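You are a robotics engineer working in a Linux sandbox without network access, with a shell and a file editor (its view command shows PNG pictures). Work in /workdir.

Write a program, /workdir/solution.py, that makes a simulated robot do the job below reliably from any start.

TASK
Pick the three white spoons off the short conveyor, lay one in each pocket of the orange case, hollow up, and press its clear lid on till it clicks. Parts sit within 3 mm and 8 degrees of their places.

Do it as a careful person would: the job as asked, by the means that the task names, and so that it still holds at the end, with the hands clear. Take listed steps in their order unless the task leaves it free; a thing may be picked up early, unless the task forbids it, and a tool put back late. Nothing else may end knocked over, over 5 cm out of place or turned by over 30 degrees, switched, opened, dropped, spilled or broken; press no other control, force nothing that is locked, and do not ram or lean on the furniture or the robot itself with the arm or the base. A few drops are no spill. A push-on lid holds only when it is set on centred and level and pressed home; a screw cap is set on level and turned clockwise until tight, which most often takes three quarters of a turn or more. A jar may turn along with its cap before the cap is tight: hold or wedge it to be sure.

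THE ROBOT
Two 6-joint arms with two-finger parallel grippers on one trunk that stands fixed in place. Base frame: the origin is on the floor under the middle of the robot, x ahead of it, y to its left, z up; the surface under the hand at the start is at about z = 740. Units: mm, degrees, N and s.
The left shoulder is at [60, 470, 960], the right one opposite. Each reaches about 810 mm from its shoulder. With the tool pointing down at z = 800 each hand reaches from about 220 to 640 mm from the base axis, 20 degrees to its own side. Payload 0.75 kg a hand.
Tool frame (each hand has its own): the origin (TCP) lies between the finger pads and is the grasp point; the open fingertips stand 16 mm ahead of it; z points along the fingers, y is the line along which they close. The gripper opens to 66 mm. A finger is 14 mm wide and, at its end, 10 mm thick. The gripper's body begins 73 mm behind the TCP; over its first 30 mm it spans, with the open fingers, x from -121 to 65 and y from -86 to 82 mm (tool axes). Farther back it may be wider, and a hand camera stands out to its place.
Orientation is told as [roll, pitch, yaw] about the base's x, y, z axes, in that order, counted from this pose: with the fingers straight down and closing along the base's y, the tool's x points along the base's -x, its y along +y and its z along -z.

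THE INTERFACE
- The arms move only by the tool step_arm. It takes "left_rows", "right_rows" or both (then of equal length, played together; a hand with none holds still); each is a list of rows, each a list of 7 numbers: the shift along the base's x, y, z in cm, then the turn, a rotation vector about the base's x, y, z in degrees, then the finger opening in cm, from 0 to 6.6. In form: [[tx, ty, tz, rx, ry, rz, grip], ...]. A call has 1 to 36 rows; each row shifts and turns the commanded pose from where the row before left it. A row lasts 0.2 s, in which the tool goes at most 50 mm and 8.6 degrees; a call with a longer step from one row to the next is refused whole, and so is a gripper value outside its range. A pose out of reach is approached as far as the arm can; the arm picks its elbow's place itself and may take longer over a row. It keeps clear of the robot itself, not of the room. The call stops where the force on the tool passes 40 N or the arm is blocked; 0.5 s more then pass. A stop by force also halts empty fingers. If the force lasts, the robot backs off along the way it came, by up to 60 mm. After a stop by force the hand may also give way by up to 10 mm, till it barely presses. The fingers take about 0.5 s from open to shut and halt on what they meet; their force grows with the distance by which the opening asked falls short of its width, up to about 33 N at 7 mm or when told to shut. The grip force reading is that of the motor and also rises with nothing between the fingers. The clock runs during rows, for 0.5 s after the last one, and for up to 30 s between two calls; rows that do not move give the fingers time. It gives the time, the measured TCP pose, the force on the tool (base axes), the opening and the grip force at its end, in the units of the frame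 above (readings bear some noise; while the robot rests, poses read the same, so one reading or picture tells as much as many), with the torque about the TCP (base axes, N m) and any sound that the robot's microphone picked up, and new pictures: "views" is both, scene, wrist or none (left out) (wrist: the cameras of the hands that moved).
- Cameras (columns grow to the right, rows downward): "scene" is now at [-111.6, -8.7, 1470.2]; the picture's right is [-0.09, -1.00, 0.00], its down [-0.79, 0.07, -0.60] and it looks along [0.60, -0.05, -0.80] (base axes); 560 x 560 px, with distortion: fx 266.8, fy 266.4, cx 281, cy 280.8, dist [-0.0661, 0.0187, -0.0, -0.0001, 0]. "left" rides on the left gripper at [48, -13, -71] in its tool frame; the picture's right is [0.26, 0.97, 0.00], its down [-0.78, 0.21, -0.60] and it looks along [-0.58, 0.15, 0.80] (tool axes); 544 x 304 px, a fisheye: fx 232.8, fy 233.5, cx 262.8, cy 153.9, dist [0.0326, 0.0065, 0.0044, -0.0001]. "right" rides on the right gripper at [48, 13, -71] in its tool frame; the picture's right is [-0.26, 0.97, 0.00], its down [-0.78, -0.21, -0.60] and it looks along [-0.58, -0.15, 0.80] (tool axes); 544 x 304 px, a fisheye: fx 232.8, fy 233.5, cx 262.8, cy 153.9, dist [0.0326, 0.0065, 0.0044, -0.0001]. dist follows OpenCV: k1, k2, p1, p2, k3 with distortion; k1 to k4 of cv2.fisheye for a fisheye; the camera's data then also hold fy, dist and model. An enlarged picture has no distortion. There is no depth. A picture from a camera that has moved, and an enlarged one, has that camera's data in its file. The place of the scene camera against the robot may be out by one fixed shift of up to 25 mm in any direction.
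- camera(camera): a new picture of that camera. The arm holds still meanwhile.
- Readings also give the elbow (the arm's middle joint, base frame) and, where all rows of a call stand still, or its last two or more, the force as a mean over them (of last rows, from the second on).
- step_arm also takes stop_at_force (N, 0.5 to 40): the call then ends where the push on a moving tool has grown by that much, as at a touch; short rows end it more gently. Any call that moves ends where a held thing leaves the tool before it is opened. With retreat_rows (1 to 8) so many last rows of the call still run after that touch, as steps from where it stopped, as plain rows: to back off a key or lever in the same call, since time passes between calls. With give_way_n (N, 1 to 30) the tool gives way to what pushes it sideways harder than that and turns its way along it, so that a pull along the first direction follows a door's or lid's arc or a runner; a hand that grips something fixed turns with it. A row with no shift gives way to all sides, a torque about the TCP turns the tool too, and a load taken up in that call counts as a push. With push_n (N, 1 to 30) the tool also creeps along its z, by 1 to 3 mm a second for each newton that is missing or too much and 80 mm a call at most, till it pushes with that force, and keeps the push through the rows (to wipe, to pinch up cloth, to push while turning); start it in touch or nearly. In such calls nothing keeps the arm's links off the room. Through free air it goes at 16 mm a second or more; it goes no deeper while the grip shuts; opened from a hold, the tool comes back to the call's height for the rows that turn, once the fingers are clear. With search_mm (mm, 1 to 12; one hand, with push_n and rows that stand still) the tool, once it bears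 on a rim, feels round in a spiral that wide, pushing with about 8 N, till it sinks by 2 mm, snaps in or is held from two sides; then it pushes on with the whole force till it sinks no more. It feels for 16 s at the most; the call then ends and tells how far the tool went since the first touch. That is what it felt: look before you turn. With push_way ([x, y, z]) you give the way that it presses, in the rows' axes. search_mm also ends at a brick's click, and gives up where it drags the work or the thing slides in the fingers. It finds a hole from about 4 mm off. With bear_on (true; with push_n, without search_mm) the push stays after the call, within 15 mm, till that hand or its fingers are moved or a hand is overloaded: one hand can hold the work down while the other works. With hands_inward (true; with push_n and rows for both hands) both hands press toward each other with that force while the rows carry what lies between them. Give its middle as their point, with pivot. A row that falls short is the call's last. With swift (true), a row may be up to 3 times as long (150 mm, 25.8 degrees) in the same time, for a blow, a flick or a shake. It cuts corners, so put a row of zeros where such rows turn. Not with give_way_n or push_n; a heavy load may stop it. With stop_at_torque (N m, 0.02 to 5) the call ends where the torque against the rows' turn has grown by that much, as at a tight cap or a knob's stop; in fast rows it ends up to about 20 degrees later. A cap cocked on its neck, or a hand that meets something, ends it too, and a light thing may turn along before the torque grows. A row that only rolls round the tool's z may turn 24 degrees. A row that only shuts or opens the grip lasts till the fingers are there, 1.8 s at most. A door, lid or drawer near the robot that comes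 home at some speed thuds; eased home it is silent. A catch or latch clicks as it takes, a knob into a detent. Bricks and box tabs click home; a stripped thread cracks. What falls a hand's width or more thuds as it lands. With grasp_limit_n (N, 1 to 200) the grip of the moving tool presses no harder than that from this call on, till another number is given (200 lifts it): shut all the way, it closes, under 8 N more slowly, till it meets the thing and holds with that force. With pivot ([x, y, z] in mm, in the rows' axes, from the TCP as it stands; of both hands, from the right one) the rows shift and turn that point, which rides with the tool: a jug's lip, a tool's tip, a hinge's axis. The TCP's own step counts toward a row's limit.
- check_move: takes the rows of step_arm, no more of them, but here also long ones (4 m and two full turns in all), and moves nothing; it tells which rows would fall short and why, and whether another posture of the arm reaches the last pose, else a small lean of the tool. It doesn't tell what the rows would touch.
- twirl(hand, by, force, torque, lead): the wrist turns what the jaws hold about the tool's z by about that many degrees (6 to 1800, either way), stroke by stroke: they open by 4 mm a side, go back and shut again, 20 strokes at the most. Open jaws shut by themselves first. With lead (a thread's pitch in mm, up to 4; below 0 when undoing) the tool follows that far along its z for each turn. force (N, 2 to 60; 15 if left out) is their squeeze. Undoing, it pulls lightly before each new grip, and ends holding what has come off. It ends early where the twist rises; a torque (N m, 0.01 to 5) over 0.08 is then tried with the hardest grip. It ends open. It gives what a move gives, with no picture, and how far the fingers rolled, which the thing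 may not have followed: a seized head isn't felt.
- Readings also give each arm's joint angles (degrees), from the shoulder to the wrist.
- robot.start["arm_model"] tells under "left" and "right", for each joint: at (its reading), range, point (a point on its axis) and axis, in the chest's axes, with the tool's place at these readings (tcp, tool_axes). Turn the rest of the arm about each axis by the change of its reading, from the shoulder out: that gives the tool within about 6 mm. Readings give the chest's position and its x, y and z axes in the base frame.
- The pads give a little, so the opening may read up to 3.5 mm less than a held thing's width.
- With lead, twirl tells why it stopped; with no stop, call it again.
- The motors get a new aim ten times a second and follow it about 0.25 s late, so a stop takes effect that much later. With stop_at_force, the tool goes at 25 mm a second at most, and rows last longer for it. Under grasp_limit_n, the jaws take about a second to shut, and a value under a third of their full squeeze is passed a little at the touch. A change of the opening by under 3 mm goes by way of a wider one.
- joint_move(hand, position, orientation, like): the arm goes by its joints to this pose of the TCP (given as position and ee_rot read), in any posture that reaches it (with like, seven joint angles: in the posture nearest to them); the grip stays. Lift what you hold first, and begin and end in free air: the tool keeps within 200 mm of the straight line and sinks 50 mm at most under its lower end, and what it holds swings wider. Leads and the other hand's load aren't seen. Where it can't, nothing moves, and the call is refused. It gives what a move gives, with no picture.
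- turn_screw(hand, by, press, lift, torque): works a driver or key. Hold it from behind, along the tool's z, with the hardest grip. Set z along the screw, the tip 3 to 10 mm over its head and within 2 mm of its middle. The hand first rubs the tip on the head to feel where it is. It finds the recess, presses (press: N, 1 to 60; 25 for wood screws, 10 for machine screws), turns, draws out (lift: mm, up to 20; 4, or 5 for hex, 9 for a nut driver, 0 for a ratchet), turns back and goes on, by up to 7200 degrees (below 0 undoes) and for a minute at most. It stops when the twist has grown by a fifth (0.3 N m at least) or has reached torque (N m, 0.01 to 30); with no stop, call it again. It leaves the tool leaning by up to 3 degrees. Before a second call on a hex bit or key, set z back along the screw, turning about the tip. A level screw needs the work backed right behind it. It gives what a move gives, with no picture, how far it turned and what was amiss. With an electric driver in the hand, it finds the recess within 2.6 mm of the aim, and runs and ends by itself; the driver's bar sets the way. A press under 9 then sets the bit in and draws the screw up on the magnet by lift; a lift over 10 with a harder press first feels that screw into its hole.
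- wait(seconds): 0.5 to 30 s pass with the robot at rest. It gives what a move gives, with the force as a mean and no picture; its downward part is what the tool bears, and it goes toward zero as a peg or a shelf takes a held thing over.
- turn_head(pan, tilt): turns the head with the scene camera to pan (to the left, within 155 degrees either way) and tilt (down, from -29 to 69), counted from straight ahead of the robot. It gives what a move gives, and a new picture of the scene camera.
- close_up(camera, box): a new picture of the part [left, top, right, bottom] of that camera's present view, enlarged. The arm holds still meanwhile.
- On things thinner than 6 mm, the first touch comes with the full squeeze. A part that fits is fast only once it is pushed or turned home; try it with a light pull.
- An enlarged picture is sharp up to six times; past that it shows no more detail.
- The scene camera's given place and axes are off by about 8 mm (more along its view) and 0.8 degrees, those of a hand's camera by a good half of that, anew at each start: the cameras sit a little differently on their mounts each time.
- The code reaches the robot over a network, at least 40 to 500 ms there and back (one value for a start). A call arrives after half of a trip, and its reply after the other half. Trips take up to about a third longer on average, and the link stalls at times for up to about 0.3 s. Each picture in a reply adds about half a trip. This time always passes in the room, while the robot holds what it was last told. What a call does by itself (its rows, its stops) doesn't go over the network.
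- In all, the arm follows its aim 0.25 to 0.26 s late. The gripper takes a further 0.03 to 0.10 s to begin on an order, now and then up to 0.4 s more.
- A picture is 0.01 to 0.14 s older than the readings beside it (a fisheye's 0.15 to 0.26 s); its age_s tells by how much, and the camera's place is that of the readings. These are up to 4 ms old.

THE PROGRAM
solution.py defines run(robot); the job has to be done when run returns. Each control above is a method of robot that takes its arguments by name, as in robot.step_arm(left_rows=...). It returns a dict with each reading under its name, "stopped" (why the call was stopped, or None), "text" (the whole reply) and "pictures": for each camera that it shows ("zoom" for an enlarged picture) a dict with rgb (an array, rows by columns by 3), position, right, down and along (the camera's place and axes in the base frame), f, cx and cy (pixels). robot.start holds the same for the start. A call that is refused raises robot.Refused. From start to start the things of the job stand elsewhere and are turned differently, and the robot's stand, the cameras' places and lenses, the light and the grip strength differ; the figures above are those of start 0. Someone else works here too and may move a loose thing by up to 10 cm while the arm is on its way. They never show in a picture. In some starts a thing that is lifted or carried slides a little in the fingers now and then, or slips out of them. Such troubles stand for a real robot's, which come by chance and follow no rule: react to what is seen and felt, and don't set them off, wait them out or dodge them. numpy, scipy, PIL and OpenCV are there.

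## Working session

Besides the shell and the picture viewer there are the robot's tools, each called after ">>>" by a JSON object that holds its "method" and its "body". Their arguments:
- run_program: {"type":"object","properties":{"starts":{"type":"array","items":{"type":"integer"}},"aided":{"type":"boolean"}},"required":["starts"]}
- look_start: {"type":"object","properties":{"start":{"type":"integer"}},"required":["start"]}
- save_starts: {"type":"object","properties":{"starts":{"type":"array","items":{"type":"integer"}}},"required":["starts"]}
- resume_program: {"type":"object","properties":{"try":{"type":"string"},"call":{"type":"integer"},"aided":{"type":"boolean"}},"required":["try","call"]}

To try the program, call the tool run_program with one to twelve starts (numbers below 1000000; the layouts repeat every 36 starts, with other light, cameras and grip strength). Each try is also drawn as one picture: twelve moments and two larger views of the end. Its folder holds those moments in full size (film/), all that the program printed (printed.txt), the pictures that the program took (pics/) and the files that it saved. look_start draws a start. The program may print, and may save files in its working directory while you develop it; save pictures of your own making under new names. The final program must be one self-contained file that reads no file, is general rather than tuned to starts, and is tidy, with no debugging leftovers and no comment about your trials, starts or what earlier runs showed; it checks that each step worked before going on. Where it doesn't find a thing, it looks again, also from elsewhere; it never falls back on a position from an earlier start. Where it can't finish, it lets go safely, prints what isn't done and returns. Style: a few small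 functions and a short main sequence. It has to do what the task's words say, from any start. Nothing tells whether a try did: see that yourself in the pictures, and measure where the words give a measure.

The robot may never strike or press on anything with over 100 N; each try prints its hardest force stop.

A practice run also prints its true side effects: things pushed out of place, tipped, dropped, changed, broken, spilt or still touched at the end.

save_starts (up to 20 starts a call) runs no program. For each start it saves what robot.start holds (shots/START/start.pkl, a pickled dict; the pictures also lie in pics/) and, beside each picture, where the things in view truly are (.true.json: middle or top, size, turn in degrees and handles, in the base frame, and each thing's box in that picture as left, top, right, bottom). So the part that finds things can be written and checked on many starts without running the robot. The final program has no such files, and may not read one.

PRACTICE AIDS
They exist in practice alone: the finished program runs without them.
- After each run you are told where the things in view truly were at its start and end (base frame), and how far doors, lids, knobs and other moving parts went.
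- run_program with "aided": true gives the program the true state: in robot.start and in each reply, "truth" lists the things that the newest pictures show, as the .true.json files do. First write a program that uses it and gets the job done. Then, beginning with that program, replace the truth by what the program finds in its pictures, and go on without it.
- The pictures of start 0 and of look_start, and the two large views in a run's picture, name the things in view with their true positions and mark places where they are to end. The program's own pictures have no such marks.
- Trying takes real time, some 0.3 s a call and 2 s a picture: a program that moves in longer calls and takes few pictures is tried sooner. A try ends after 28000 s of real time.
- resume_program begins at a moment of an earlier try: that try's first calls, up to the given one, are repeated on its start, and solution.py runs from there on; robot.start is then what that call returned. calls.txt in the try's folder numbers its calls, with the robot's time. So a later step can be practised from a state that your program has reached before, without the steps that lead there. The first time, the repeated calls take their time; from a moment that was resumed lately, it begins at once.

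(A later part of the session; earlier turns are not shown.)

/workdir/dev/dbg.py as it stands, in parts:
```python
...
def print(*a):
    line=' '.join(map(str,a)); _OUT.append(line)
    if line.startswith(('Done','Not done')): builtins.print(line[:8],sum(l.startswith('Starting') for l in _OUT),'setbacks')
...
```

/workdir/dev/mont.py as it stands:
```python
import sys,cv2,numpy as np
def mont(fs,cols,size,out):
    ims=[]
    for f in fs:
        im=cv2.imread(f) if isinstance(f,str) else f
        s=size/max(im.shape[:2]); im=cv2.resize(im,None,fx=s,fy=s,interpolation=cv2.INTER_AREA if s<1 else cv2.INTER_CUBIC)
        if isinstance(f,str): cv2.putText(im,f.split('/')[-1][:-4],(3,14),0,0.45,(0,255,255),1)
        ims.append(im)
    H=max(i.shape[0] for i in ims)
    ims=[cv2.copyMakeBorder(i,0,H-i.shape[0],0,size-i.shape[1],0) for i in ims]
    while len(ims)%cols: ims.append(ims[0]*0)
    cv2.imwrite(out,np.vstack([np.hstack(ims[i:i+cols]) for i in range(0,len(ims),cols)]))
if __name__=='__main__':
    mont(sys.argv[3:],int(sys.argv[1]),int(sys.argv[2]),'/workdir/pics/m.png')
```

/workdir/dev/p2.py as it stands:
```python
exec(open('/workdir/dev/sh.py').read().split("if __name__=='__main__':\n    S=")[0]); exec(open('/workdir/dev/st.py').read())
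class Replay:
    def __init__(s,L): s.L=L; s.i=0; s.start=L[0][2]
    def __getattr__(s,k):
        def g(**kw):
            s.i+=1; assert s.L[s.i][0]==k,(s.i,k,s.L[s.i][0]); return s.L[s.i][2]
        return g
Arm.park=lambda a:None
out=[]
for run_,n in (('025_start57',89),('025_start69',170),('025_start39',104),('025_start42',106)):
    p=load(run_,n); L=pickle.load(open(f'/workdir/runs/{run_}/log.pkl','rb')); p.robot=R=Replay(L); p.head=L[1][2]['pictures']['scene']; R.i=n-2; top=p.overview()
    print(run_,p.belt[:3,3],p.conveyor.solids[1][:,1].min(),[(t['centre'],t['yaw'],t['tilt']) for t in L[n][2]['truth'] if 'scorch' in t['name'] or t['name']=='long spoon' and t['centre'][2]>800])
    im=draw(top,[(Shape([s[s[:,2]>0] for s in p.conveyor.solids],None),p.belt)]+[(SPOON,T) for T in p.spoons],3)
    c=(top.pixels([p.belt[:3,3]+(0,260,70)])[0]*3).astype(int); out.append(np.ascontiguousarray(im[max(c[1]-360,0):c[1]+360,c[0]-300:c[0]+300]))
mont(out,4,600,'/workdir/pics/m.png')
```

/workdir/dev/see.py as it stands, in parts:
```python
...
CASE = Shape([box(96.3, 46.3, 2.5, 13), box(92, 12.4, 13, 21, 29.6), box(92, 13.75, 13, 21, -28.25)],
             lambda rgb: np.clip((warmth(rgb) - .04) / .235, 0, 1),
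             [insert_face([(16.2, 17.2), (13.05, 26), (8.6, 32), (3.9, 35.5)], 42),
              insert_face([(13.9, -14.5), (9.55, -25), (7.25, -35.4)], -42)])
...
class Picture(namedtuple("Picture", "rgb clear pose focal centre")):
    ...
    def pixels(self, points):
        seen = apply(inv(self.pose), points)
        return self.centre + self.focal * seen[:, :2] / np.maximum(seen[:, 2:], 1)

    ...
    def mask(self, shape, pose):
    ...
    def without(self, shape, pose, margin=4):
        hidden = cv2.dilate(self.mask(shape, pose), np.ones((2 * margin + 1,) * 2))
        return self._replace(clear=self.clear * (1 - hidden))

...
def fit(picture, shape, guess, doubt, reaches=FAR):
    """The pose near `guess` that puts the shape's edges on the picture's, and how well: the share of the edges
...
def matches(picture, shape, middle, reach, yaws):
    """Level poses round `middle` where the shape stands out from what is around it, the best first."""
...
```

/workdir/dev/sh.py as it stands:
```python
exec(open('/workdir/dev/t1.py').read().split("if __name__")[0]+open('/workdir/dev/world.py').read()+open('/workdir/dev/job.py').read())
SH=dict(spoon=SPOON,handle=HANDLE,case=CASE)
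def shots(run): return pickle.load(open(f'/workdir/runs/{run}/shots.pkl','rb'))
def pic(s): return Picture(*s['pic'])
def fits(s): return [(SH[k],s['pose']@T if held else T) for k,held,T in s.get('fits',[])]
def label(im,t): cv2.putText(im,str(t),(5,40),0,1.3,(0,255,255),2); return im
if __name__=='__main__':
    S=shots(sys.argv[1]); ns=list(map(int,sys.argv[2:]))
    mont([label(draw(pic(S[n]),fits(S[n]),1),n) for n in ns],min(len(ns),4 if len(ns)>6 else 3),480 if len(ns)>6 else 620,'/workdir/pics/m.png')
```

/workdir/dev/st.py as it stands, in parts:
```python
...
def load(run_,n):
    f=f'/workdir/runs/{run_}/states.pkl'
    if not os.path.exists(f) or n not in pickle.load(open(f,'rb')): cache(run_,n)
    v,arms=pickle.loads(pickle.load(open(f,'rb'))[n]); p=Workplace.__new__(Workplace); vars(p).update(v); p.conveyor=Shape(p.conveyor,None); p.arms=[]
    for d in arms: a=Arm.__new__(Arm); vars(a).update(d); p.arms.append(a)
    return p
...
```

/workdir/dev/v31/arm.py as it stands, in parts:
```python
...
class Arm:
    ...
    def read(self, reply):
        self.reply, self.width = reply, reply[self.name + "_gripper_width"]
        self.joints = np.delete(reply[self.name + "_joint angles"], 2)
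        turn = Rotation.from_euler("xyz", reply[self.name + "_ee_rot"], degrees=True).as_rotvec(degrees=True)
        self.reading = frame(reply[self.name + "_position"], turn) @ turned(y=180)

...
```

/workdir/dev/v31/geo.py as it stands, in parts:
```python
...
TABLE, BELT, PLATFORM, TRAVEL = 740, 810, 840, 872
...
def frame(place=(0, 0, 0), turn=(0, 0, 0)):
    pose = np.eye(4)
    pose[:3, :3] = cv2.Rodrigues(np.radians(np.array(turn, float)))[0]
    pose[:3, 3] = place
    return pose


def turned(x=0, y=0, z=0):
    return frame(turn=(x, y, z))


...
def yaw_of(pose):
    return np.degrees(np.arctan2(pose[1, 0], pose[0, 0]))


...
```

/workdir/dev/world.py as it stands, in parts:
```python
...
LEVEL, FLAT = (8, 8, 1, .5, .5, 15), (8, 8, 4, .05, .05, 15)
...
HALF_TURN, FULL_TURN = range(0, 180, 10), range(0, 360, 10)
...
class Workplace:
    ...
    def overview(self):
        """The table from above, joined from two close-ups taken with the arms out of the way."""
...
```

```bash
cd /workdir; cat dev/job.py; cat dev/dbg.py
```

```text
# ---------------------------------------------------------------- choosing what to move, with which hand, to where

def pinches(point, depth, leans, rolls=(0,)):
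    """Tool poses that pinch a thing across at a point, the pads' lowest corner `depth` below it, and their costs."""
    poses, costs = [], []
    for lean, yaw, roll in product(leans, (0, 180), rolls):
        corner = np.copysign(7, lean)
        poses.append(frame(point, (roll, 0, 0)) @ turned(z=yaw) @ frame((corner * np.cos(np.radians(2 * lean)), 0, -depth))
                     @ turned(y=180 + lean) @ frame((corner, 0, -16)))
        costs.append(((lean - 5) / 35) ** 2 + (roll / 3) ** 2)
    return np.array(poses), np.array(costs)


Part = namedtuple("Part", "name shape opening width squeeze footprint carry_height doubt play grasps grasp_costs")
A_SPOON = Part("spoon", SPOON, 44, 33, 3, (42, 32), TRAVEL, TILTED, (4, 1, 3, 3, 6, 3),
               *pinches((3.3, 0, 7.6), 5.2, range(-30, 41, 10), (0, -4, 4)))
AN_UPTURNED = Part("upturned spoon", UPTURNED, 30, 13, 3, (42, 32), 900, TILTED, None,
                   *pinches((-26, 0, 4), 2.2, range(-40, 41, 10)))
THE_LID = Part("lid", HANDLE, 34, 16, 200, (108, 58), 900, LOOSE, (4, .5, 4, .1, .1, .3),
               *pinches((0, 0, 27), 9, range(-10, 31, 10)))
A_RAKE = Part("fingertips", None, 12, 0, 0, None, TRAVEL, None, None, *pinches((0, 0, 0), -2.6, range(-40, 41, 10)))
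Carry = namedtuple("Carry", "cost arm part source grasp stop goal")


def effort(place, part, poses, ground):
    """How awkward it is to hold the part there, by arm, pose and grasp."""
    tools = np.array(poses)[:, None] @ part.grasps
    return np.array([strain(arm, tools, ground, part.opening, part.carry_height) for arm in place.arms]) + part.grasp_costs / 2


def free_spots(place, part, ground):
    """Places between the arms where the part would lie on bare belt or table."""
    xs, ys = (np.linspace(-half, half, half // 6 + 1) for half in part.footprint)
    choices = product(place.belt[0, 3] + np.arange(-200, 30, 12), range(-200, 201, 15), range(0, 360, 15))
    spots = np.array([frame((x, y, 0), (0, 0, yaw)) for x, y, yaw in choices])
    heights = ground(apply(spots, list(product(xs, ys, [0]))))
    spots[:, 2, 3] = heights[:, 0]
    spots = spots[(heights == TABLE).all(1) | (heights == BELT).all(1)]
    return np.random.default_rng(0).permutation(spots)[:1000]


def routes(place, part, goals, ground):
    """Where the part may be put, the goals and then free spots, and the cost from there on by arm, place and grasp."""
    spots = free_spots(place, part, ground)
    at_spot = effort(place, part, spots, ground)
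    costs = at_goal = effort(place, part, goals, ground) - abs(goals[:, 1:2, 3]) / 300
    for _ in range(2):
        onward = (at_spot + costs.min(1, keepdims=True)).min((0, 2))
        costs = np.concatenate([at_goal, at_spot + onward[:, None] + 2], 1)
    return np.r_[goals, spots], costs


def plan_carry(place, part, source, goals, limit=np.inf):
    """The easiest carry toward a goal. It ends on a free spot where no grasp suits both the source and a goal."""
    ground = place.relief(source)
    (stops, costs), at_source = routes(place, part, goals, ground), effort(place, part, [source], ground)
    way = norm((source - stops)[..., 0], axis=1) / 10 + norm((source - stops)[..., 3], axis=1) / 1500
    variety = np.random.default_rng(place.setbacks).random(at_source.shape) * min(place.setbacks, 2) * .7
    costs = costs + np.where(at_source < limit, at_source + variety, np.inf) + way[:, None]
    arm, stop, grasp = np.unravel_index(costs.argmin(), costs.shape)
    return Carry(costs.min(), place.arms[arm], part, source, part.grasps[grasp], stops[stop], stop if stop < len(goals) else None)


def easiest(costs):
    if not np.isfinite(costs.min()):
        raise Setback("no hand reaches the thing that has to be slid")
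    return np.unravel_index(costs.argmin(), costs.shape)


def plan_push(place, part, spoon, goals):
    """The arm, its pose behind the spoon and the shortest clear push to where the spoon is easy to pinch."""
    outline, starts, shifts = apply(spoon, np.concatenate(SPOON.solids) * (1.1, 1.2, 0)), [], []
    for bearing, length in product(range(0, 360, 15), range(25, 101, 15)):
        middle = frame(spoon[:3, 3], (0, 0, bearing))
        starts.append(middle @ frame((apply(inv(middle), outline)[:, 0].min() - 10, 0, 0)))
        shifts.append(middle[:3, 0] * length)
    moves, ground = np.array([frame(shift) for shift in shifts]), place.relief(spoon)
    swept = ground(outline + (np.linspace(.1, 1, 10)[:, None, None] * shifts)[:, :, None])
    onward = effort(place, part, moves @ spoon, ground) + routes(place, part, goals, ground)[1].min(1, keepdims=True) / 2
    costs = 20 * (abs(swept - spoon[2, 3]) > 3).mean((0, 2)) + norm(shifts, axis=1) / 60 + onward.min((0, 2))
    rakes = effort(place, A_RAKE, starts, ground) + effort(place, A_RAKE, moves @ starts, ground)
    arm, push, rake = easiest(rakes + costs[:, None])
    return place.arms[arm], inv(spoon) @ starts[push] @ A_RAKE.grasps[rake], shifts[push] * (1 + 8 / norm(shifts[push]))


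# ---------------------------------------------------------------- handling

def spot(picture, shape, expected, doubt):
    """The thing's pose, if it lies near where it is expected."""
    seen = locate(picture, shape, expected[:3, 3], 30, doubt, yaw_of(expected) + np.arange(-20, 21, 10), .42)
    if seen is None:
        raise Setback("a thing is no longer where it was")
    return lying(seen, seen[2, 3])


def confirm(picture, shape, expected, doubt, least=.3):
    """The thing's exact pose, if it lies where it is expected."""
    seen, score = refit(picture, shape, expected, doubt)
    if score < least:
        raise Setback("a thing does not look as expected")
    return seen


def line_up(arm, grasp, case):
    """How the load sits in the fingers and where the case is, from one picture."""
    picture = arm.look()
    held = confirm(picture._replace(pose=arm.mount), arm.load.shape, inv(grasp), arm.load.play, .2)
    return inv(held), confirm(picture.without(arm.load.shape, arm.pose @ held, 8), CASE, case, FLAT, .17)


def lower(arm, tool):
    arm.settle(tool, within=1.1, tries=5)
    if gap(tool, arm.pose)[2] > 4.5:
        arm.move(raised(arm.pose, 35))
        raise Setback("something holds the fingers up")


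def pick_up(place, carry):
    arm, part, pose, grasp = carry[1:5]
    arm.travel(overlook(pose @ grasp), opening=part.opening)
    place.failures.append(pose)
    pose = spot(place.view(arm, pose), part.shape, pose, part.doubt)
    arm.move(raised(pose @ grasp, 20))
    pose = confirm(place.view(arm, pose), part.shape, pose, part.doubt)
    lower(arm, lying(pose, pose[2, 3]) @ grasp)
    arm.grip(0, grasp_limit_n=part.squeeze)
    arm.load, arm.taken_from = part, arm.pose
    if abs(arm.width - part.width) > 4:
        let_go(arm)
        raise Setback(f"the fingers missed the {part.name}")
    place.failures.pop()
    if part is THE_LID and place.overhang(pose) > -15:
        arm.taken_from = frame((-20 - place.overhang(pose), 0, 0)) @ arm.pose
        arm.move(raised(arm.pose, 4))
        arm.move(raised(arm.taken_from, 4), stride=6)


def let_go(arm):
    opening, arm.load = arm.load.opening, None
    arm.grip(opening)
    arm.move(raised(arm.pose, 35))


def set_down(arm, tool):
    arm.travel(hovering(tool, arm.load.carry_height), arm.load.carry_height)
    try:
        arm.move(raised(tool, 14))
        arm.settle(raised(tool, 2), within=1.5, tries=2)
    finally:
        let_go(arm)


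def put_back(place):
    """Return to where it was taken from whatever a hand still holds."""
    for arm in place.arms:
        if arm.load:
            arm.grip(0)
        if arm.load and arm.width > 3:
            set_down(arm, arm.taken_from)
        arm.load = None


def lay_in(place, arm, grasp, pocket):
    """Lay the held spoon in a pocket and check that it has gone down into it."""
    arm.travel(overlook(place.case @ pocket @ grasp))
    grasp, case = line_up(arm, grasp, place.case)
    arm.move(raised(case @ pocket @ grasp, 25))
    grasp, case = line_up(arm, grasp, case)
    goal = frame((-.3, 0, 0)) @ case @ pocket @ frame((.7, 0, 0)) @ grasp
    arm.settle(raised(goal, 11), within=(.8, .8, 1.8, .7, .7, .8))
    tips = apply(inv(case @ pocket) @ goal, np.concatenate(fingers(A_SPOON.opening).solids))[:, 2].min()
    arm.settle(raised(goal, np.clip(3 - tips, 2.5, 5)), within=(1.2, 1.2, 2, 2, 2, 2), tries=3)
    let_go(arm)
    picture = arm.look()
    goal = confirm(picture, CASE, case, FLAT) @ pocket
    miss = gap(np.eye(4), inv(goal) @ confirm(picture, SPOON, goal, TILTED))
    if norm(miss[:2]) > 2.2 or (abs(miss[2:]) > (2.5, 5, 3.8, 5)).any():
        raise Setback("the spoon has not gone down into its pocket")


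def hook_on(arm, case, tool, corner):
    """Lower one corner of the lid past the case's corner, draw the lid against it, and level it."""
    def at(offset, height, tilt):
        return case @ frame((*offset * corner, height), np.array([-3.2 * corner[1], 1.6 * corner[0], 0]) * tilt) @ tool

    arm.settle(at(3.5, 15, 1), within=(1, 1, 1.8, .7, .7, .6))
    arm.settle(at(3.5, 7, 1), within=1.5, tries=3)
    for goal in (at(-3, 6.5, 1), at(-4, 6.5, 1), at(-5, -1, 0)):
        arm.move(goal, stride=2)


def press(arm):
    """Press harder and harder until the lid clicks, and ease off again; tell whether it clicked."""
    start = arm.pose
    aims = [start, *(arm.pressing(start, force) for force in range(9, 25, 3))]
    for step in zip(aims, aims[1:]):
        arm.follow(step)
        if clicked := "snap" in str(arm.reply.get("heard")):
            break
    arm.follow([step[1], arm.pressing(start, 3)])
    return clicked


def press_on(place, arm, planned, seat):
    """Set the held lid on the case, by one corner after another until it sinks onto its seat, and press it home."""
    case, grasp = place.case, planned
    for corner in np.array([(1, 1), (-1, -1), (-1, 1), (1, -1)]) * np.sign(case[0, 1]):
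        arm.travel(overlook(case @ seat @ grasp, THE_LID.carry_height), THE_LID.carry_height)
        grasp, case = line_up(arm, grasp, case)
        arm.move(raised(case @ seat @ grasp, 62))
        grasp, case = line_up(arm, grasp, case)
        if distance(grasp, planned) > 6:
            raise Setback("the lid has slid in the fingers")
        hook_on(arm, case, seat @ grasp, corner)
        if gap(case @ seat @ grasp, arm.pose)[2] < 5.5 and press(arm):
            return let_go(arm)
    raise Setback("the lid does not click")


def rake(arm, tool, shift):
    """Lower the fingertips behind an edge and draw them along."""
    arm.move(raised(tool, 15))
    lower(arm, tool)
    arm.move(frame(shift) @ tool, stride=3)
    arm.move(frame(shift * -4 / norm(shift) + (0, 0, 20)) @ arm.pose)


def draw_case_out(place):
    """Slide the case from under the conveyor's rail, so that the lid can be set on it."""
    channel = frame((30 * np.sign(place.case[0, 0]), 1.4, POCKET_FLOOR), (0, 0, 90))
    arm, _, grasp = easiest(effort(place, A_RAKE, [place.case @ channel], place.relief()))
    arm, tool = place.arms[arm], channel @ A_RAKE.grasps[grasp]
    arm.travel(overlook(place.case @ tool), opening=0)
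    case = confirm(place.view(arm, place.case), CASE, place.case, FLAT)
    rake(arm, case @ tool, case[:3, 1] * -np.sign(case[0, 1]) * (14 + (place.overhang(case) + RAIL_GAP + 4) / 1.3))


def push_spoon(place, part, spoon, goals):
    """Push a spoon that is hard to pinch where it lies to a better place."""
    place.failures.append(spoon)
    arm, tool, shift = plan_push(place, part, spoon, goals)
    arm.travel(overlook(spoon @ tool), opening=A_RAKE.opening)
    with suppress(Setback):
        spoon = spot(place.view(arm, spoon), part.shape, spoon, TILTED)
    rake(arm, spoon @ tool, shift)


def turn_over(place, spoon):
    """Take a spoon that lies hollow down by its stub, stand it on its tip and let it tip on to its back."""
    on_its_tip = frame((34, 0, 0), (0, 0, 180)) @ turned(y=100) @ frame((-34, 0, 0))
    goals = free_spots(place, AN_UPTURNED, place.relief()) @ on_its_tip
    carry = plan_carry(place, AN_UPTURNED, spoon, goals, (9, 9, 0)[place.failures_at(spoon) % 3])
    if np.isinf(carry.cost):
        return push_spoon(place, AN_UPTURNED, spoon, goals)
    pick_up(place, carry)
    set_down(carry.arm, carry.stop @ carry.grasp)


def open_pockets(place, spoon):
    """The pockets that no spoon but this one lies in or on."""
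    others = [pose for pose in place.spoons if pose is not spoon]
    return [k for k, pocket in enumerate(place.case @ POCKETS)
            if k not in place.filled and all(distance(pocket, other) > 42 for other in others)]


def fill_a_pocket(place):
    """Lay a loose spoon in an empty pocket, first of all one that lies astray on the case; or bring one nearer to it."""
    choices = []
    for spoon in place.astray() or place.spoons:
        if empty := open_pockets(place, spoon):
            limit = 9 if place.astray() else (1.8, 9, 0)[place.failures_at(spoon) % 3]
            choices.append((plan_carry(place, A_SPOON, spoon, place.case @ POCKETS[empty], limit), empty))
    if not choices:
        raise Setback("no pocket is free")
    carry, empty = min(choices, key=lambda choice: (choice[0].cost, place.failures_at(choice[0].source)))
    if np.isinf(carry.cost):
        return push_spoon(place, A_SPOON, carry.source, place.case @ POCKETS[empty])
    pick_up(place, carry)
    if carry.goal is None:
        return set_down(carry.arm, carry.stop @ carry.grasp)
    lay_in(place, carry.arm, carry.grasp, POCKETS[empty[carry.goal]])
    place.filled.add(empty[carry.goal])


def close_case(place):
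    """Press the lid on, or bring it nearer to the case."""
    carry = plan_carry(place, THE_LID, place.lid, place.case @ SEATS)
    if np.isinf(carry.cost):
        raise Setback("no hand can take the lid to the case")
    pick_up(place, carry)
    if carry.goal is None:
        return set_down(carry.arm, carry.stop @ carry.grasp)
    press_on(place, carry.arm, carry.grasp, SEATS[carry.goal])
    place.closed = True


# ---------------------------------------------------------------- the job

def advance(place):
    """Look at the table and take the next step; tell whether the job is done."""
    put_back(place)
    if not place.calibrated:
        calibrate(place)
    place.survey()
    if place.lacks_something():
        place.search()
    if place.lacks_something():
        raise Setback("the case, the lid or a white spoon is not to be seen")
    if place.closed and norm(gap(place.case, place.lid)[:2]) < 8:
        return True
    place.closed = False
    if place.upturned:
        turn_over(place, place.upturned[0])
    elif place.overhang(place.case) > -RAIL_GAP and not place.astray():
        draw_case_out(place)
    elif len(place.filled) < 3:
        fill_a_pocket(place)
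    else:
        close_case(place)
    return False


def run(robot):
    place = Workplace(robot)
    for _ in range(60):
        try:
            if advance(place):
                print("Done: the three white spoons are in the case and its lid has clicked on.")
                return
            place.setbacks = 0
        except (Setback, robot.Refused) as setback:
            print("Starting the step again:", setback)
            place.setbacks += 1
            if place.setbacks == 10:
                break
    with suppress(Setback, robot.Refused):
        put_back(place)
        for arm in place.arms:
            arm.park()
    print(f"Not done: {len(place.filled)} of 3 spoons are in their pockets, and the lid is not pressed on.")

import pickle,time as _time,functools,builtins
_OUT=[]
def print(*a):
    line=' '.join(map(str,a)); _OUT.append(line)
    if line.startswith(('Done','Not done')): builtins.print(line[:8],sum(l.startswith('Starting') for l in _OUT),'setbacks')
LOG=[]; np.set_printoptions(suppress=True,precision=1,linewidth=200); TRUTH={}; SHOTS=[]
class Spy:
    def __init__(s,r): s._r=r; s.start=r.start; s.Refused=r.Refused; LOG.append(('start',{},r.start))
    def __getattr__(s,k):
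        f=getattr(s._r,k)
        def g(**kw):
            r=f(**kw); LOG.append((k,kw,r))
            if r.get('stopped') or r.get('heard'): print('  #',len(LOG)-1,r.get('time_s'),(r.get('stopped') or '')[:90],r.get('heard') or '')
            return r
        return g
def _tp(name,near=None):
    ts=[t for t in LOG[-1][2].get('truth',[]) if t['name']==name]
    if not ts: return None
    t=min(ts,key=lambda t:norm(np.subtract(t['centre'],near))) if near is not None else ts[0]
    return t
def _f(T): return f"({T[0,3]:.1f} {T[1,3]:.1f} {T[2,3]:.1f} y{yaw_of(T):.1f} r{np.degrees(np.arcsin(T[2,1])):.1f} p{np.degrees(np.arcsin(T[2,0])):.1f})"
def _t(t): return '' if t is None else f"true {t['centre']} y{t['yaw']} t{t['tilt']}"
def _name(sh): return 'long spoon' if sh is SPOON or sh is UPTURNED else 'case lid' if sh is HANDLE else 'spoon case'
def _wrap(name,after=None,before=None):
    f=globals()[name]
    def g(*a,**k):
        if before: before(*a,**k)
        r=f(*a,**k)
        if after: after(r,*a,**k)
        return r
    globals()[name]=g
_last=[None]; _fits=[]
_wrap('fit',lambda r,*a,**k:(_last.__setitem__(0,r),_fits.append(r)))
def _seen(r,p,sh,ex,*a):
    _last[0]=next((f for f in _fits[::-1] if (f[0][:3,3]==r[:3,3]).all()),_last[0])
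    if KEEP: SHOTS.append((len(LOG)-1,p,sh,r))
    if p.pose[2,3]<500: print(f'    {len(LOG)-1} held {_name(sh)}',gap(ex,r),f'{_last[0][1]:.2f}',_t(_tp(_name(sh),LOG[-1][2]['pictures']['zoom']['position'])))
    else: print(f'    {len(LOG)-1} {_name(sh)}',_f(r),'d',gap(ex,r)[[0,1,2,5]],f'{_last[0][1]:.2f}',_t(_tp(_name(sh),r[:3,3])))
KEEP=False
def _watch(name):
    f=globals()[name]
    def g(p,sh,ex,*a):
        try: r=f(p,sh,ex,*a)
        except Setback:
            print(f'    {len(LOG)-1} FAILED',name,_name(sh),'expected',_f(ex),'last',_f(_fits[-1][0]),f'{_fits[-1][1]:.2f}',_t(_tp(_name(sh),ex[:3,3])))
            if KEEP: SHOTS.append((len(LOG)-1,p,sh,_fits[-1][0]))
            raise
        _seen(r,p,sh,ex); return r
    globals()[name]=g
_watch('spot'); _watch('confirm')
def _now(): return next(r['time_s'] for _,_,r in LOG[::-1] if 'time_s' in r)
_sv=Workplace.survey
_STATES={}
def _survey(s):
    _sv(s); _STATES[len(LOG)-1]=pickle.dumps(({k:(v if k!='conveyor' else v.solids) for k,v in vars(s).items() if k not in('robot','arms','head','sightings')},[{k:v for k,v in vars(a).items() if k not in('robot','reply','load')} for a in s.arms]))
    _sv2(s)
def _sv2(s):
    pass; print('survey',len(LOG)-1,_now(),'case',s.case is not None and _f(s.case),'lid',s.lid is not None and _f(s.lid),[tuple(T[:3,3].round().astype(int).tolist())+(round(yaw_of(T)),) for T in s.spoons],s.filled,*[_t(_tp('long spoon',T[:3,3])) for T in s.spoons if s.on_case(T)],*['UPTURNED '+_f(T) for T in s.upturned],'tilts',sorted({(tuple(t['centre']),t['tilt']) for x in LOG[-3:] for t in x[2].get('truth',[]) if t['name']=='long spoon' and t['tilt']}))
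Workplace.survey=_survey
_wrap('pick_up',None,lambda place,r:print(f"plan {len(LOG)-1} {r.part.name} {r.arm.name} cost {r.cost:.1f} from {_f(r.source)} lean {np.degrees(np.arcsin(r.grasp[2,0])):.0f} roll {np.degrees(np.arcsin(r.grasp[2,1])):.0f} to {_f(r.stop)} {r.goal}"))
_wrap('rake',lambda r,arm,tool,shift:print('    slid',len(LOG)-1,arm.name,_f(tool),shift))
_wrap('calibrate',lambda r,place:print('calibrated',len(LOG)-1,[a.offsets for a in place.arms],[gap(a.given_mount,a.mount) for a in place.arms]))
_wrap('pick_up',lambda r,place,c:print('    gripped',len(LOG)-1,c.arm.width,c.arm.reply[c.arm.name+'_gripper_force']))
_stl=Arm.settle
def _settle0(a,g,*b,**k):
    n=len(LOG); _stl(a,g,*b,**k); print('      settle',len(LOG)-1,len(LOG)-n,gap(g,a.pose),a.reply[a.name+'_ft_force'])
Arm.settle=_settle0
def _rel():
    c,l=_tp('spoon case'),_tp('case lid')
    if c and l: return _t(c)+' lid '+str(np.subtract(l['centre'],c['centre']))+f" {(l['yaw']-c['yaw']+90)%180-90} t{l['tilt']}"
_wrap('hook_on',lambda r,arm,case,tool,corner:print('    hooked',len(LOG)-1,corner,gap(case@tool,arm.pose),arm.reply[arm.name+'_ft_force'],_rel()))
_wrap('press',lambda r,arm:print('    pressed',len(LOG)-1,r,[(LOG[-k][2][arm.name+'_ft_force']) for k in(3,2)],arm.reply[arm.name+'_ft_force'],_rel()))
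_run=run
def run(robot):
    robot=Spy(robot)
    try: _run(robot)
    finally:
        if not KEEP: pickle.dump(LOG,open('log.pkl','wb')); pickle.dump(_STATES,open('states.pkl','wb')); open('dbg.txt','w').write('\n'.join(_OUT)+'\n')
```

```bash
cd /workdir/dev; cat p9.py; cat res.py; cat x1.py; cat lg.py; cat j.py; ls ../runs | tail -30
```

```text
import re,glob,sys
n=0;c=0
for f in sorted(glob.glob('/workdir/runs/02[3-8]_start*/dbg.txt')):
    t=open(f).read(); n+=1
    for blk in t.split('\nplan ')[1:]:
        c+=' spoon ' in blk[:20] and 'gripped' in blk
        if 'left the tool' in blk or 'does not look' in blk:
            g=re.search(r'gripped (\d+)',blk); m=re.search(r'# (\d+) \S+ stopped in row (\d+).*?(thud)?\n',blk)
            if not g or not m: continue
            s=re.search(r'survey.*',blk); h=blk.split('\n')[0]
            print(f[14:25],h.split()[1],'from',re.search(r'from \((\S+ \S+ \S+)',h)[1],'to',re.search(r'to \((\S+ \S+ \S+)',h)[1],'call+',int(m[1])-int(g[1]),'row',m[2],m[3] or '',s and (re.search(r'\[\(.*\)\]',s[0]) or [''])[0] if 'spoon' in h else re.search(r'lid (\(\S+ \S+ \S+|False)',s[0])[1] if s else '')
print(n,c)
"""res.py RUN N [exp]: solution.py that goes on from survey N of RUN (practice only)"""
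import sys,pickle,base64,subprocess,zlib
run_,n=sys.argv[1],int(sys.argv[2]); d=f'/workdir/runs/{run_}'
L=pickle.load(open(d+'/log.pkl','rb')); st=pickle.load(open(d+'/states.pkl','rb'))[n]
head={k:v for k,v in L[1][2]['pictures']['scene'].items() if k!='rgb'}
blob=base64.b64encode(zlib.compress(pickle.dumps((st,head)))).decode()
src=''.join(open(f'/workdir/dev/{k}.py').read() for k in ['geo','see','arm','world','job','dbg']+sys.argv[3:])
src+=f'''
import base64,zlib
def _init(p,robot):
    st,p.head=pickle.loads(zlib.decompress(base64.b64decode("{blob}"))); v,arms=pickle.loads(st)
    vars(p).update(v); p.conveyor=Shape(p.conveyor,None); p.robot=robot; p.arms=[]; p.sightings=[]; r=robot.wait(seconds=.5)
    robot.start={{'pictures':{{k:{{'rgb':np.zeros(s)}} for k,s in (('scene',(560,560)),('left',(304,544)),('right',(304,544)))}}}}
    for d in arms: a=Arm.__new__(Arm); vars(a).update(d); a.robot=robot; a.load=None; a.read(r); p.arms.append(a)
Workplace.__init__=_init
'''
open('/workdir/solution.py','w').write(src)
def advance(place):
    arm=place.arms[0]; place.survey(); pose=place.upturned[0]
    #       x, corner height, lean, squeeze, press
    tests=[(3.5,2,0,9,7),(3.5,2,0,3,7),(3.5,2,-10,9,7),(-26,1,0,3,0),(-26,1,-30,3,0),(-26,2,-30,3,6),(-5,4,0,3,0),(-5,4,-30,3,0),(-26,1,0,9,0),(3.5,2,0,9,7),(3.5,2,-20,9,7),(3.5,2,0,30,7)]
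    for x,h,lean,sq,pr in tests:
        g=pinches((x,0,0),-h,(lean,))[0]; c=strain(arm,pose@g,place.relief(place.upturned[0])); c=np.where(np.isfinite(c),c,9)+[0,.5]; g=g[c.argmin()]
        try:
            arm.travel(overlook(pose@g),opening=44)
            pose=locate(place.view(arm,pose),UPTURNED,pose[:3,3],50,TILTED,range(0,360,10),.4,(0,180)); pose=lying(pose,pose[2,3])
            g=pinches((x,0,0),-h,(lean,))[0]; c=strain(arm,pose@g,place.relief(place.upturned[0])); c=np.where(np.isfinite(c),c,9)+[0,.5]; g=g[c.argmin()]
            arm.travel(raised(pose@g,20),height=0); pose=confirm(place.view(arm,pose),UPTURNED,pose,TILTED); pose=lying(pose,pose[2,3])
            lower(arm,pose@g)
            if pr: arm.move(raised(arm.pose,-pr))
            z0=gap(pose@g,arm.pose)[:3]; f0=arm.reply['left_ft_force']; t0=_t(_tp('long spoon',pose[:3,3]))
            arm.grip(0,grasp_limit_n=sq); w=arm.width; z1=gap(pose@g,arm.pose)[:3]
            print('TEST',(x,h,lean,sq,pr),c.round(1),z0,f0,z1,'w',w,t0,'->',_t(_tp('long spoon',pose[:3,3])))
            if w>3:
                arm.move(raised(pose@g,8)); arm.play(np.zeros((10,6))); print('   LIFTED',arm.width,_t(_tp('long spoon',pose[:3,3])))
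                arm.move(raised(pose@g,1))
        except Setback as e: print('   FAIL',(x,h,lean,sq,pr),e)
        arm.grip(44); arm.move(raised(arm.pose,30))
    return True
import pickle,sys
L=pickle.load(open(f'/workdir/runs/{sys.argv[1]}/log.pkl','rb'))
import numpy as np
for a,b in zip(sys.argv[2::2],sys.argv[3::2]):
  for i in range(int(a),min(len(L),int(b))):
    k,kw,r=L[i]; h='left' if 'left_rows' in kw else 'right'
    if k!='step_arm': print(i,k,kw.get('camera')); continue
    tr=r.get('truth',[]); p=np.array(r[h+'_position'])
    near=[t for t in tr if 'yaw' in t and (np.linalg.norm(t['centre'][:2]-p[:2])<45 or t['name']=='spoon case')]
    print(i,h[0],len(kw[h+'_rows']),(np.sum(kw[h+'_rows'],0)[:3]*10).round(1),r[h+'_position'],r[h+'_ft_force'],'w',r[h+'_gripper_width'],r['stopped'] or '',r.get('heard') or '',*[f"{t['name'][-4:]}{[int(v) for v in t['centre']]} {t['yaw']:.0f} t{t['tilt']}" for t in near])
"""judge from the last truth: j.py RUNPREFIX"""
import pickle,sys,glob,numpy as np,re
for d in sorted(glob.glob(f'/workdir/runs/{sys.argv[1]}*')):
    L=pickle.load(open(d+'/log.pkl','rb')); tr=next((r['truth'] for k,kw,r in L[::-1] if r.get('truth')),None); t0=L[0][2].get('truth')
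    o=''
    if tr:
        c=[t for t in tr if t['name']=='spoon case'][0]; a=np.radians(c['yaw']); R=np.array([[np.cos(a),np.sin(a)],[-np.sin(a),np.cos(a)]]); c0=[t for t in t0 if t['name']=='spoon case'][0]
        for t in tr:
            if t['name']=='long spoon':
                e=R@np.subtract(t['centre'],c['centre'])[:2]; k=round(e[0]/60); o+=f" [{e[0]-60*k:+.1f} {e[1]:+.1f} z{t['centre'][2]:.0f} y{(t['yaw']-c['yaw']-90+180)%360-180:.0f} t{t['tilt']}]"
            if t['name']=='case lid': o+=f" lid z{t['centre'][2]:.0f}"
        o+=f" case moved {np.linalg.norm(np.subtract(c['centre'],c0['centre'])):.0f} {c['yaw']-c0['yaw']:.0f}"
    T=open(d+'/dbg.txt').read().splitlines()
    print(d.split('/')[-1],T[-1][:8],o)
    for i,l in enumerate(T):
        if l.startswith('Starting'): print('     ',l[25:70],'|',T[i-1].strip()[:150])
        elif l.startswith('  #') and 'snap' not in l: print('     ',l.strip()[:130])
029_start73
030_start72
031_start65
031_start77
031_start78
031_start79
031_start80
031_start81
031_start82
031_start83
031_start84
031_start85
031_start86
031_start87
032_start79
032_start81
033_start77
033_start82
034_start77
034_start82
035_start77
036_start77
037_start50
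037_start51
037_start55
037_start57
037_start61
037_start72
037_start79
037_start81
```

```bash
cd /workdir; ls runs/037_start79 runs/037_start79/film; cat dev/p10.py
```

```text
runs/037_start79:
calls.txt
dbg.txt
film
film.png
log.pkl
pics
printed.txt
solution.py
states.pkl

runs/037_start79/film:
00_0s.png
01_16s.png
02_42s.png
03_73s.png
04_92s.png
05_129s.png
06_165s.png
07_203s.png
08_242s.png
09_289s.png
10_343s.png
11_396s.png
"""raw pictures: p10.py RUN:n[:x,y,half] ..."""
import pickle,sys,cv2,numpy as np
out=[];C={}
for a in sys.argv[1:]:
    r,n,*c=a.split(':')
    if r not in C: C[r]=pickle.load(open(f'/workdir/runs/{r}/log.pkl','rb'))
    P=C[r][int(n)][2]['pictures']['zoom']; im=np.array(P['rgb'])
    if c:
        x,y,z,h=map(float,c[0].split(',')); d=np.array([x,y,z])-P['position']; u,v,w=(d@np.array(P[k]) for k in('right','down','along'))
        im=cv2.getRectSubPix(im,(int(2*h*P['f']/w),)*2,(P['cx']+P['f']*u/w,P['cy']+P['f']*v/w))
    im=cv2.resize(im[...,::-1],(480,480),interpolation=cv2.INTER_CUBIC); cv2.putText(im,a[4:].split(':')[0]+':'+n,(5,25),0,.8,(0,255,255),2); out.append(im)
while len(out)%4 and len(out)>4: out.append(0*out[0])
cv2.imwrite('/workdir/pics/m.png',np.vstack([np.hstack(out[i:i+4]) for i in range(0,len(out),4)]))
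```

```bash
cd /workdir; grep -n "survey" runs/037_start79/dbg.txt | cut -c1-250 | head -8; python3 dev/p10.py 037_start79:56:450,-120,760,160 037_start79:55:450,-120,760,160 037_start50:93:400,-49,750,120 037_start50:92:400,-49,750,120 2>&1 | tail -3; grep -n "survey" runs/037_start50/dbg.txt | cut -c1-250 | head -8; sed -n 50,62p runs/037_start79/calls.txt | cut -c1-200
```

```text
2:survey 42 102.2 case (392.3 -78.5 740.1 y99.9 r0.1 p-0.0) lid (351.6 -322.3 739.9 y76.7 r-0.0 p-0.0) [(511, -103, 810, -47), (507, -198, 810, -70), (506, 73, 810, -169)] set() tilts []
6:survey 56 149.4 case False lid False [] set() tilts []
8:survey 68 176.4 case False lid False [] set() tilts []
10:survey 80 202.4 case False lid False [] set() tilts []
12:survey 92 229.6 case False lid False [] set() tilts []
14:survey 104 253.4 case False lid False [] set() tilts []
16:survey 116 276.9 case False lid False [] set() tilts []
18:survey 128 300.3 case False lid False [] set() tilts []
2:survey 43 99.2 case (361.4 136.4 740.1 y-68.7 r-0.1 p-0.0) lid (346.3 -169.5 740.0 y63.4 r-0.0 p-0.0) [(515, 182, 810, 46), (492, -124, 811, -176), (538, -11, 810, -112)] set() tilts []
6:survey 54 156.8 case (345.2 129.0 740.0 y-76.6 r-0.2 p-0.0) lid (346.2 -169.4 740.0 y63.0 r-0.0 p-0.0) [(515, 182, 810, 46), (492, -124, 811, -176), (538, -11, 810, -112)] set() tilts []
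20:survey 78 228.5 case (345.1 129.4 740.1 y-76.6 r-0.1 p-0.1) lid (346.2 -169.3 740.0 y62.3 r-0.0 p-0.0) [(492, -124, 811, -177), (538, -11, 810, -112)] {0} tilts []
28:survey 93 267.7 case (345.1 129.4 740.1 y-76.5 r-0.1 p-0.1) lid (346.1 -169.3 740.0 y61.5 r-0.0 p-0.0) [(404, -48, 740, -84), (538, -11, 810, -112)] {0} UPTURNED (403.5 -48.0 740.3 y-83.9 r0.0 p0.0) tilts [((401.0, -49.0, 744.0), 180)]
30:survey 96 267.7 case (345.1 129.4 740.1 y-76.5 r-0.1 p-0.1) lid (346.3 -169.4 740.0 y62.6 r-0.0 p-0.0) [(404, -48, 740, -84), (538, -11, 810, -112)] {0} UPTURNED (403.5 -48.0 740.3 y-83.9 r0.0 p0.0) tilts [((401.0, -49.0, 744.0), 180)]
32:survey 99 267.7 case (345.1 129.4 740.1 y-76.5 r-0.1 p-0.1) lid (346.2 -169.3 740.0 y62.1 r-0.0 p-0.0) [(404, -48, 740, -84), (538, -11, 810, -113)] {0} UPTURNED (403.5 -48.0 740.3 y-83.9 r0.0 p0.0) tilts [((401.0, -49.0, 744.0), 180)]
34:survey 102 267.7 case (345.1 129.4 740.1 y-76.5 r-0.1 p-0.1) lid (346.1 -169.3 740.0 y62.5 r-0.0 p-0.0) [(404, -48, 740, -84), (538, -11, 810, -112)] {0} UPTURNED (403.5 -48.0 740.3 y-83.9 r0.0 p0.0) tilts [((401.0, -49.0, 744.0), 180)]
36:survey 105 267.7 case (345.1 129.4 740.1 y-76.5 r-0.1 p-0.1) lid (346.2 -169.3 740.0 y62.8 r-0.0 p-0.0) [(404, -48, 740, -84), (538, -11, 810, -112)] {0} UPTURNED (403.5 -48.0 740.3 y-84.2 r0.0 p0.0) tilts [((401.0, -49.0, 744.0), 180)]
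50 137.3 s step_arm
51 141.2 s step_arm
52 142.4 s step_arm
53 144.6 s step_arm
54 149.4 s step_arm
55 149.5 s close_up
56 149.7 s close_up
57 153.6 s step_arm
58 153.7 s close_up
59 158.4 s step_arm
60 158.5 s close_up
61 164.7 s step_arm
62 167.1 s step_arm
```

View /workdir/pics/m.png

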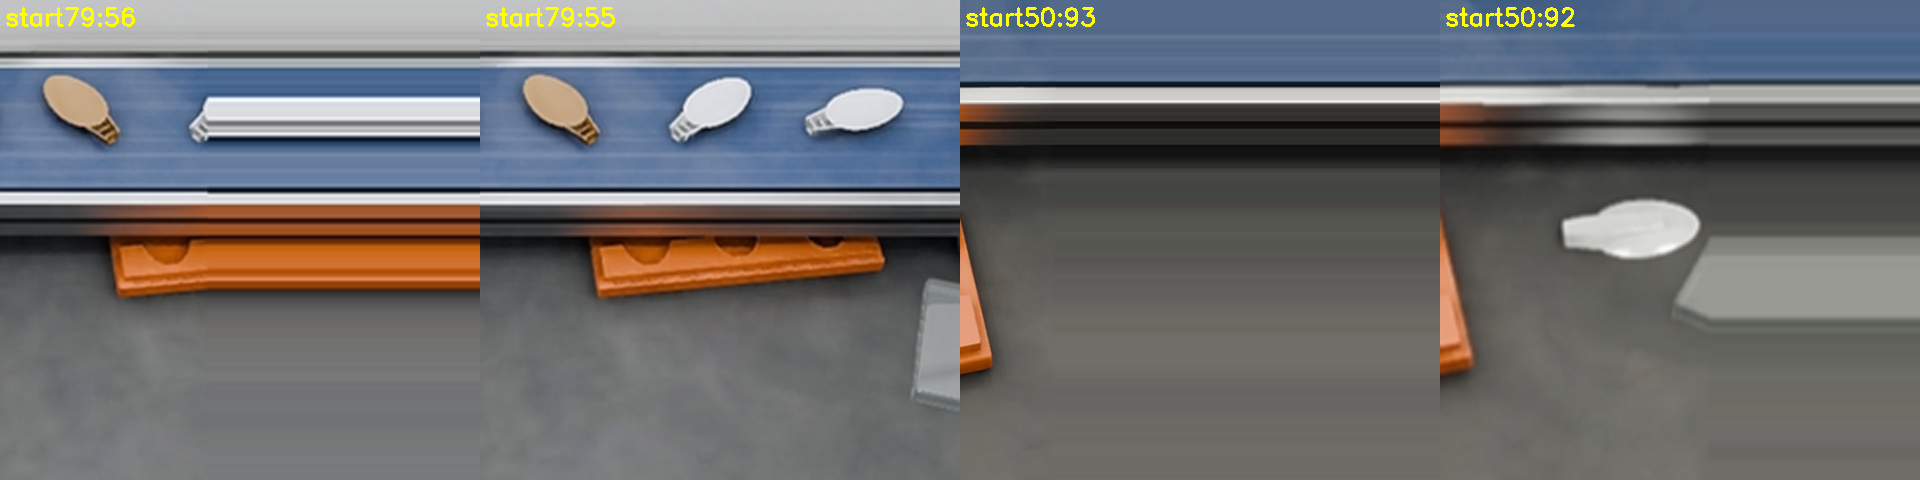

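```bash
cd /workdir/dev; cat q5.py; cat rp.py 2>/dev/null | head -40; cat env.py
```

```text
exec(open('/workdir/dev/p2.py').read().split("out=[]")[0])
run_,n='037_start81',95
p=load(run_,n); L=pickle.load(open(f'/workdir/runs/{run_}/log.pkl','rb')); p.robot=R=Replay(L); p.head=L[1][2]['pictures']['scene']; R.i=n-3; top=p.overview()
T=p.upturned[0]; p.sightings=[]; p.find_spoons(top,T[:3,3],40)
for pose,sc,sh in p.sightings: print(pose[:3,3].round(1),round(yaw_of(pose)),round(sc,2),sh is SPOON)
for g in matches(top,SPOON,T[:3,3]-(0,0,30),40,FULL_TURN): print(g[:3,3],yaw_of(g))
p.sightings=[]; p.find_spoons(top.without(CASE,p.case))
for pose,sc,sh in p.sightings: print(pose[:3,3].round(1),round(yaw_of(pose)),round(sc,2),sh is SPOON)
"""python3 rp.py RUN : replay with the solution that ran, cache the shots and the poses"""
import sys,pickle,os,io,contextlib
sys.path.insert(0,'/workdir/dev')
run_=sys.argv[1]; d=f'/workdir/runs/{run_}'
exec(open(d+'/solution.py').read())
class Replay:
    class Refused(Exception): pass
    def __init__(s,L): s.L=L; s.i=0; s.start=L[0][2]
    def __getattr__(s,k):
        def g(**kw):
            s.i+=1; assert s.L[s.i][0]==k,(s.i,k,s.L[s.i][0]); return s.L[s.i][2]
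        return g
KEEP=True
L=pickle.load(open(d+'/log.pkl','rb'))[:int(sys.argv[2]) if len(sys.argv)>2 else None]; ARMS={}; POSES={}; GOAL=[None]
_wrap_look=Arm.look
def _look(a):
    p=_wrap_look(a); ARMS[len(LOG)-1]=dict(name=a.name,pose=a.pose,mount=a.mount,width=a.width,pic=tuple(p),truth=LOG[-1][2].get('truth',[]),joints=a.joints); return p
Arm.look=_look
_rd=Arm.read
def _read(a,r):
    _rd(a,r); POSES[len(LOG)-1]=dict(name=a.name,pose=a.pose,width=a.width,force=r[a.name+'_ft_force'],goal=GOAL[0],opening=a.opening,truth=r.get('truth',[]),joints=a.joints,reading=a.reading,offsets=a.offsets)
Arm.read=_read
_st=Arm.settle
def _settle(a,g,*b,**k):
    GOAL[0]=g
    try: return _st(a,g,*b,**k)
    finally: GOAL[0]=None
Arm.settle=_settle
try:
    with contextlib.redirect_stdout(io.StringIO()): run(Replay(L))
except (AssertionError,IndexError) as e: print('stopped',e)
for n,p,sh,T in SHOTS: ARMS[n].setdefault('fits',[]).append(('spoon' if sh is SPOON else 'handle' if sh is HANDLE else 'case', p.pose[2,3]<500, T))
pickle.dump(ARMS,open(d+'/shots.pkl','wb')); pickle.dump(POSES,open(d+'/poses.pkl','wb'))
from cal import *
from mont import mont
X=pickle.load(open('X.pkl','rb'))
pics=[true_pic(r,last,X[1]) for tag,r,last,cmd in pickle.load(open('/workdir/runs/007_start1/log.pkl','rb')) if tag in('fing','case')]
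pics+=[true_pic(r,last,X[1]) for tag,r,last,cmd in pickle.load(open('/workdir/runs/006_start1/log.pkl','rb')) if tag in('lid','spoon') and 'zoom' in r['pictures']]
# epipolar picture: for edges along y, look at the x-z plane; each view smears its pixels along its rays
out=[]
for y0 in(-40,-250,60):
    xs,zs=np.meshgrid(np.arange(120,700,.5),np.arange(900,700,-.5)); acc=np.zeros(xs.shape); n=acc.copy()
    for p in pics:
        g=cv2.GaussianBlur(p.rgb.astype(np.float32),(0,0),1); m=0
        for dy in(-8,0,8):
            uv=p.px(np.stack([xs,np.full(xs.shape,y0+dy),zs],-1)).astype(np.float32); m=m+cv2.remap(g,uv[...,0],uv[...,1],cv2.INTER_LINEAR,borderValue=(np.nan,)*3)/3
        e=np.hypot(cv2.Sobel(m,-1,1,0),cv2.Sobel(m,-1,0,1)).max(2); ok=np.isfinite(e)
        acc+=np.where(ok,np.minimum(e/60,1),0); n+=ok
    im=cv2.cvtColor(np.clip(acc/(n+3)*500,0,255).astype(np.uint8),cv2.COLOR_GRAY2BGR)
    for x in range(150,700,50): cv2.putText(im,str(x),((x-120)*2-12,395),0,.4,(0,255,255)); cv2.line(im,((x-120)*2,370),((x-120)*2,380),(0,255,255))
    for z in(740,810,833): cv2.putText(im,str(z),(0,(900-z)*2+4),0,.4,(0,255,255)); im[(900-z)*2,::6]=(0,255,255)
    out.append(im)
cv2.imwrite('/workdir/pics/m1.png',np.vstack(out[:2]))
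```

```bash
cd /workdir/dev; export OMP_NUM_THREADS=1; sed -n 1,30p p2.py | cut -c1-220; cat > q7.py <<'E'
exec(open('/workdir/dev/p2.py').read().split("out=[]")[0])
run_,n='037_start79',56
L=pickle.load(open(f'/workdir/runs/{run_}/log.pkl','rb'))
p=load(run_,42); p.robot=R=Replay(L); p.head=L[1][2]['pictures']['scene']; R.i=n-2; top=p.overview()
print('belt',p.belt[:3,3], [t for t in L[n][2]['truth']+L[n-1][2]['truth'] if t['name'] in('spoon case','conveyor')][:2])
beside=top.without(p.conveyor,p.belt,0)
im=(top.rgb*(.5+.5*beside.clear[...,None])).clip(0,255).astype(np.uint8)[...,::-1].copy()
for g in islice(matches(beside,CASE,(380,0,TABLE),(170,470),HALF_TURN),3):
    print(g[:3,3],yaw_of(g),[ (f[0][:3,3],yaw_of(f[0]),f[1]) for f in (fit(beside,CASE,g@turned(z=k),LEVEL) for k in(0,180))])
g=frame((458,-120,740),(0,0,97))
for k in(0,180):
    f=fit(beside,CASE,g@turned(z=k),LEVEL); print(f[0][:3,3],yaw_of(f[0]),f[1])
m=beside.mask(CASE,g); print('share',(m*beside.clear).sum()/m.sum())
cv2.drawContours(im,cv2.findContours(np.uint8(m),0,1)[0],-1,(0,255,0))
c=top.pixels([g[:3,3]])[0]; cv2.imwrite('/workdir/pics/m.png',cv2.resize(cv2.getRectSubPix(im,(300,300),tuple(map(float,c))),None,fx=2.5,fy=2.5))
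E
python3 q7.py
```

```text
exec(open('/workdir/dev/sh.py').read().split("if __name__=='__main__':\n    S=")[0]); exec(open('/workdir/dev/st.py').read())
class Replay:
    def __init__(s,L): s.L=L; s.i=0; s.start=L[0][2]
    def __getattr__(s,k):
        def g(**kw):
            s.i+=1; assert s.L[s.i][0]==k,(s.i,k,s.L[s.i][0]); return s.L[s.i][2]
        return g
Arm.park=lambda a:None
out=[]
for run_,n in (('025_start57',89),('025_start69',170),('025_start39',104),('025_start42',106)):
    p=load(run_,n); L=pickle.load(open(f'/workdir/runs/{run_}/log.pkl','rb')); p.robot=R=Replay(L); p.head=L[1][2]['pictures']['scene']; R.i=n-2; top=p.overview()
    print(run_,p.belt[:3,3],p.conveyor.solids[1][:,1].min(),[(t['centre'],t['yaw'],t['tilt']) for t in L[n][2]['truth'] if 'scorch' in t['name'] or t['name']=='long spoon' and t['centre'][2]>800])
    im=draw(top,[(Shape([s[s[:,2]>0] for s in p.conveyor.solids],None),p.belt)]+[(SPOON,T) for T in p.spoons],3)
    c=(top.pixels([p.belt[:3,3]+(0,260,70)])[0]*3).astype(int); out.append(np.ascontiguousarray(im[max(c[1]-360,0):c[1]+360,c[0]-300:c[0]+300]))
mont(out,4,600,'/workdir/pics/m.png')
belt [499.66 -94.54 740.  ] [{'name': 'spoon case', 'centre': [458.0, -120.0, 750.0], 'size': [192.0, 92.0, 21.0], 'yaw': 97.0, 'tilt': 0, 'foot_top_z': [740.0, 761.0]}, {'name': 'spoon case', 'centre': [458.0, -120.0, 750.0], 'size': [192.0, 92.0, 21.0], 'yaw': 97.0, 'tilt': 0, 'foot_top_z': [740.0, 761.0]}]
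[322.98 448.55 740.  ] 90.0 [(array([318.95, 441.5 , 739.93]), np.float64(90.01214700099804), np.float64(0.20806794693915007)), (array([318.95, 441.49, 739.93]), np.float64(-89.97899798372568), np.float64(0.20772720895622185))]
[372.4  395.33 740.  ] 0.0 [(array([368.98, 391.51, 739.93]), np.float64(0.13476573483149895), np.float64(0.20059223828933298)), (array([368.97, 391.52, 739.93]), np.float64(-179.8596014246674), np.float64(0.2021114497552837))]
[520.65 437.14 740.  ] 29.999999999999996 [(array([523.58, 429.26, 739.98]), np.float64(30.440422476851854), np.float64(0.029178441695069467)), (array([523.41, 429.16, 739.97]), np.float64(-149.55847673866415), np.float64(0.026384924818383088))]
[ 464.64 -116.88  740.08] 96.7800963817386 0.4999999997845362
[ 460.4  -116.13  740.02] -79.4862009646921 0.29381808943843385
share 0.1740856
```

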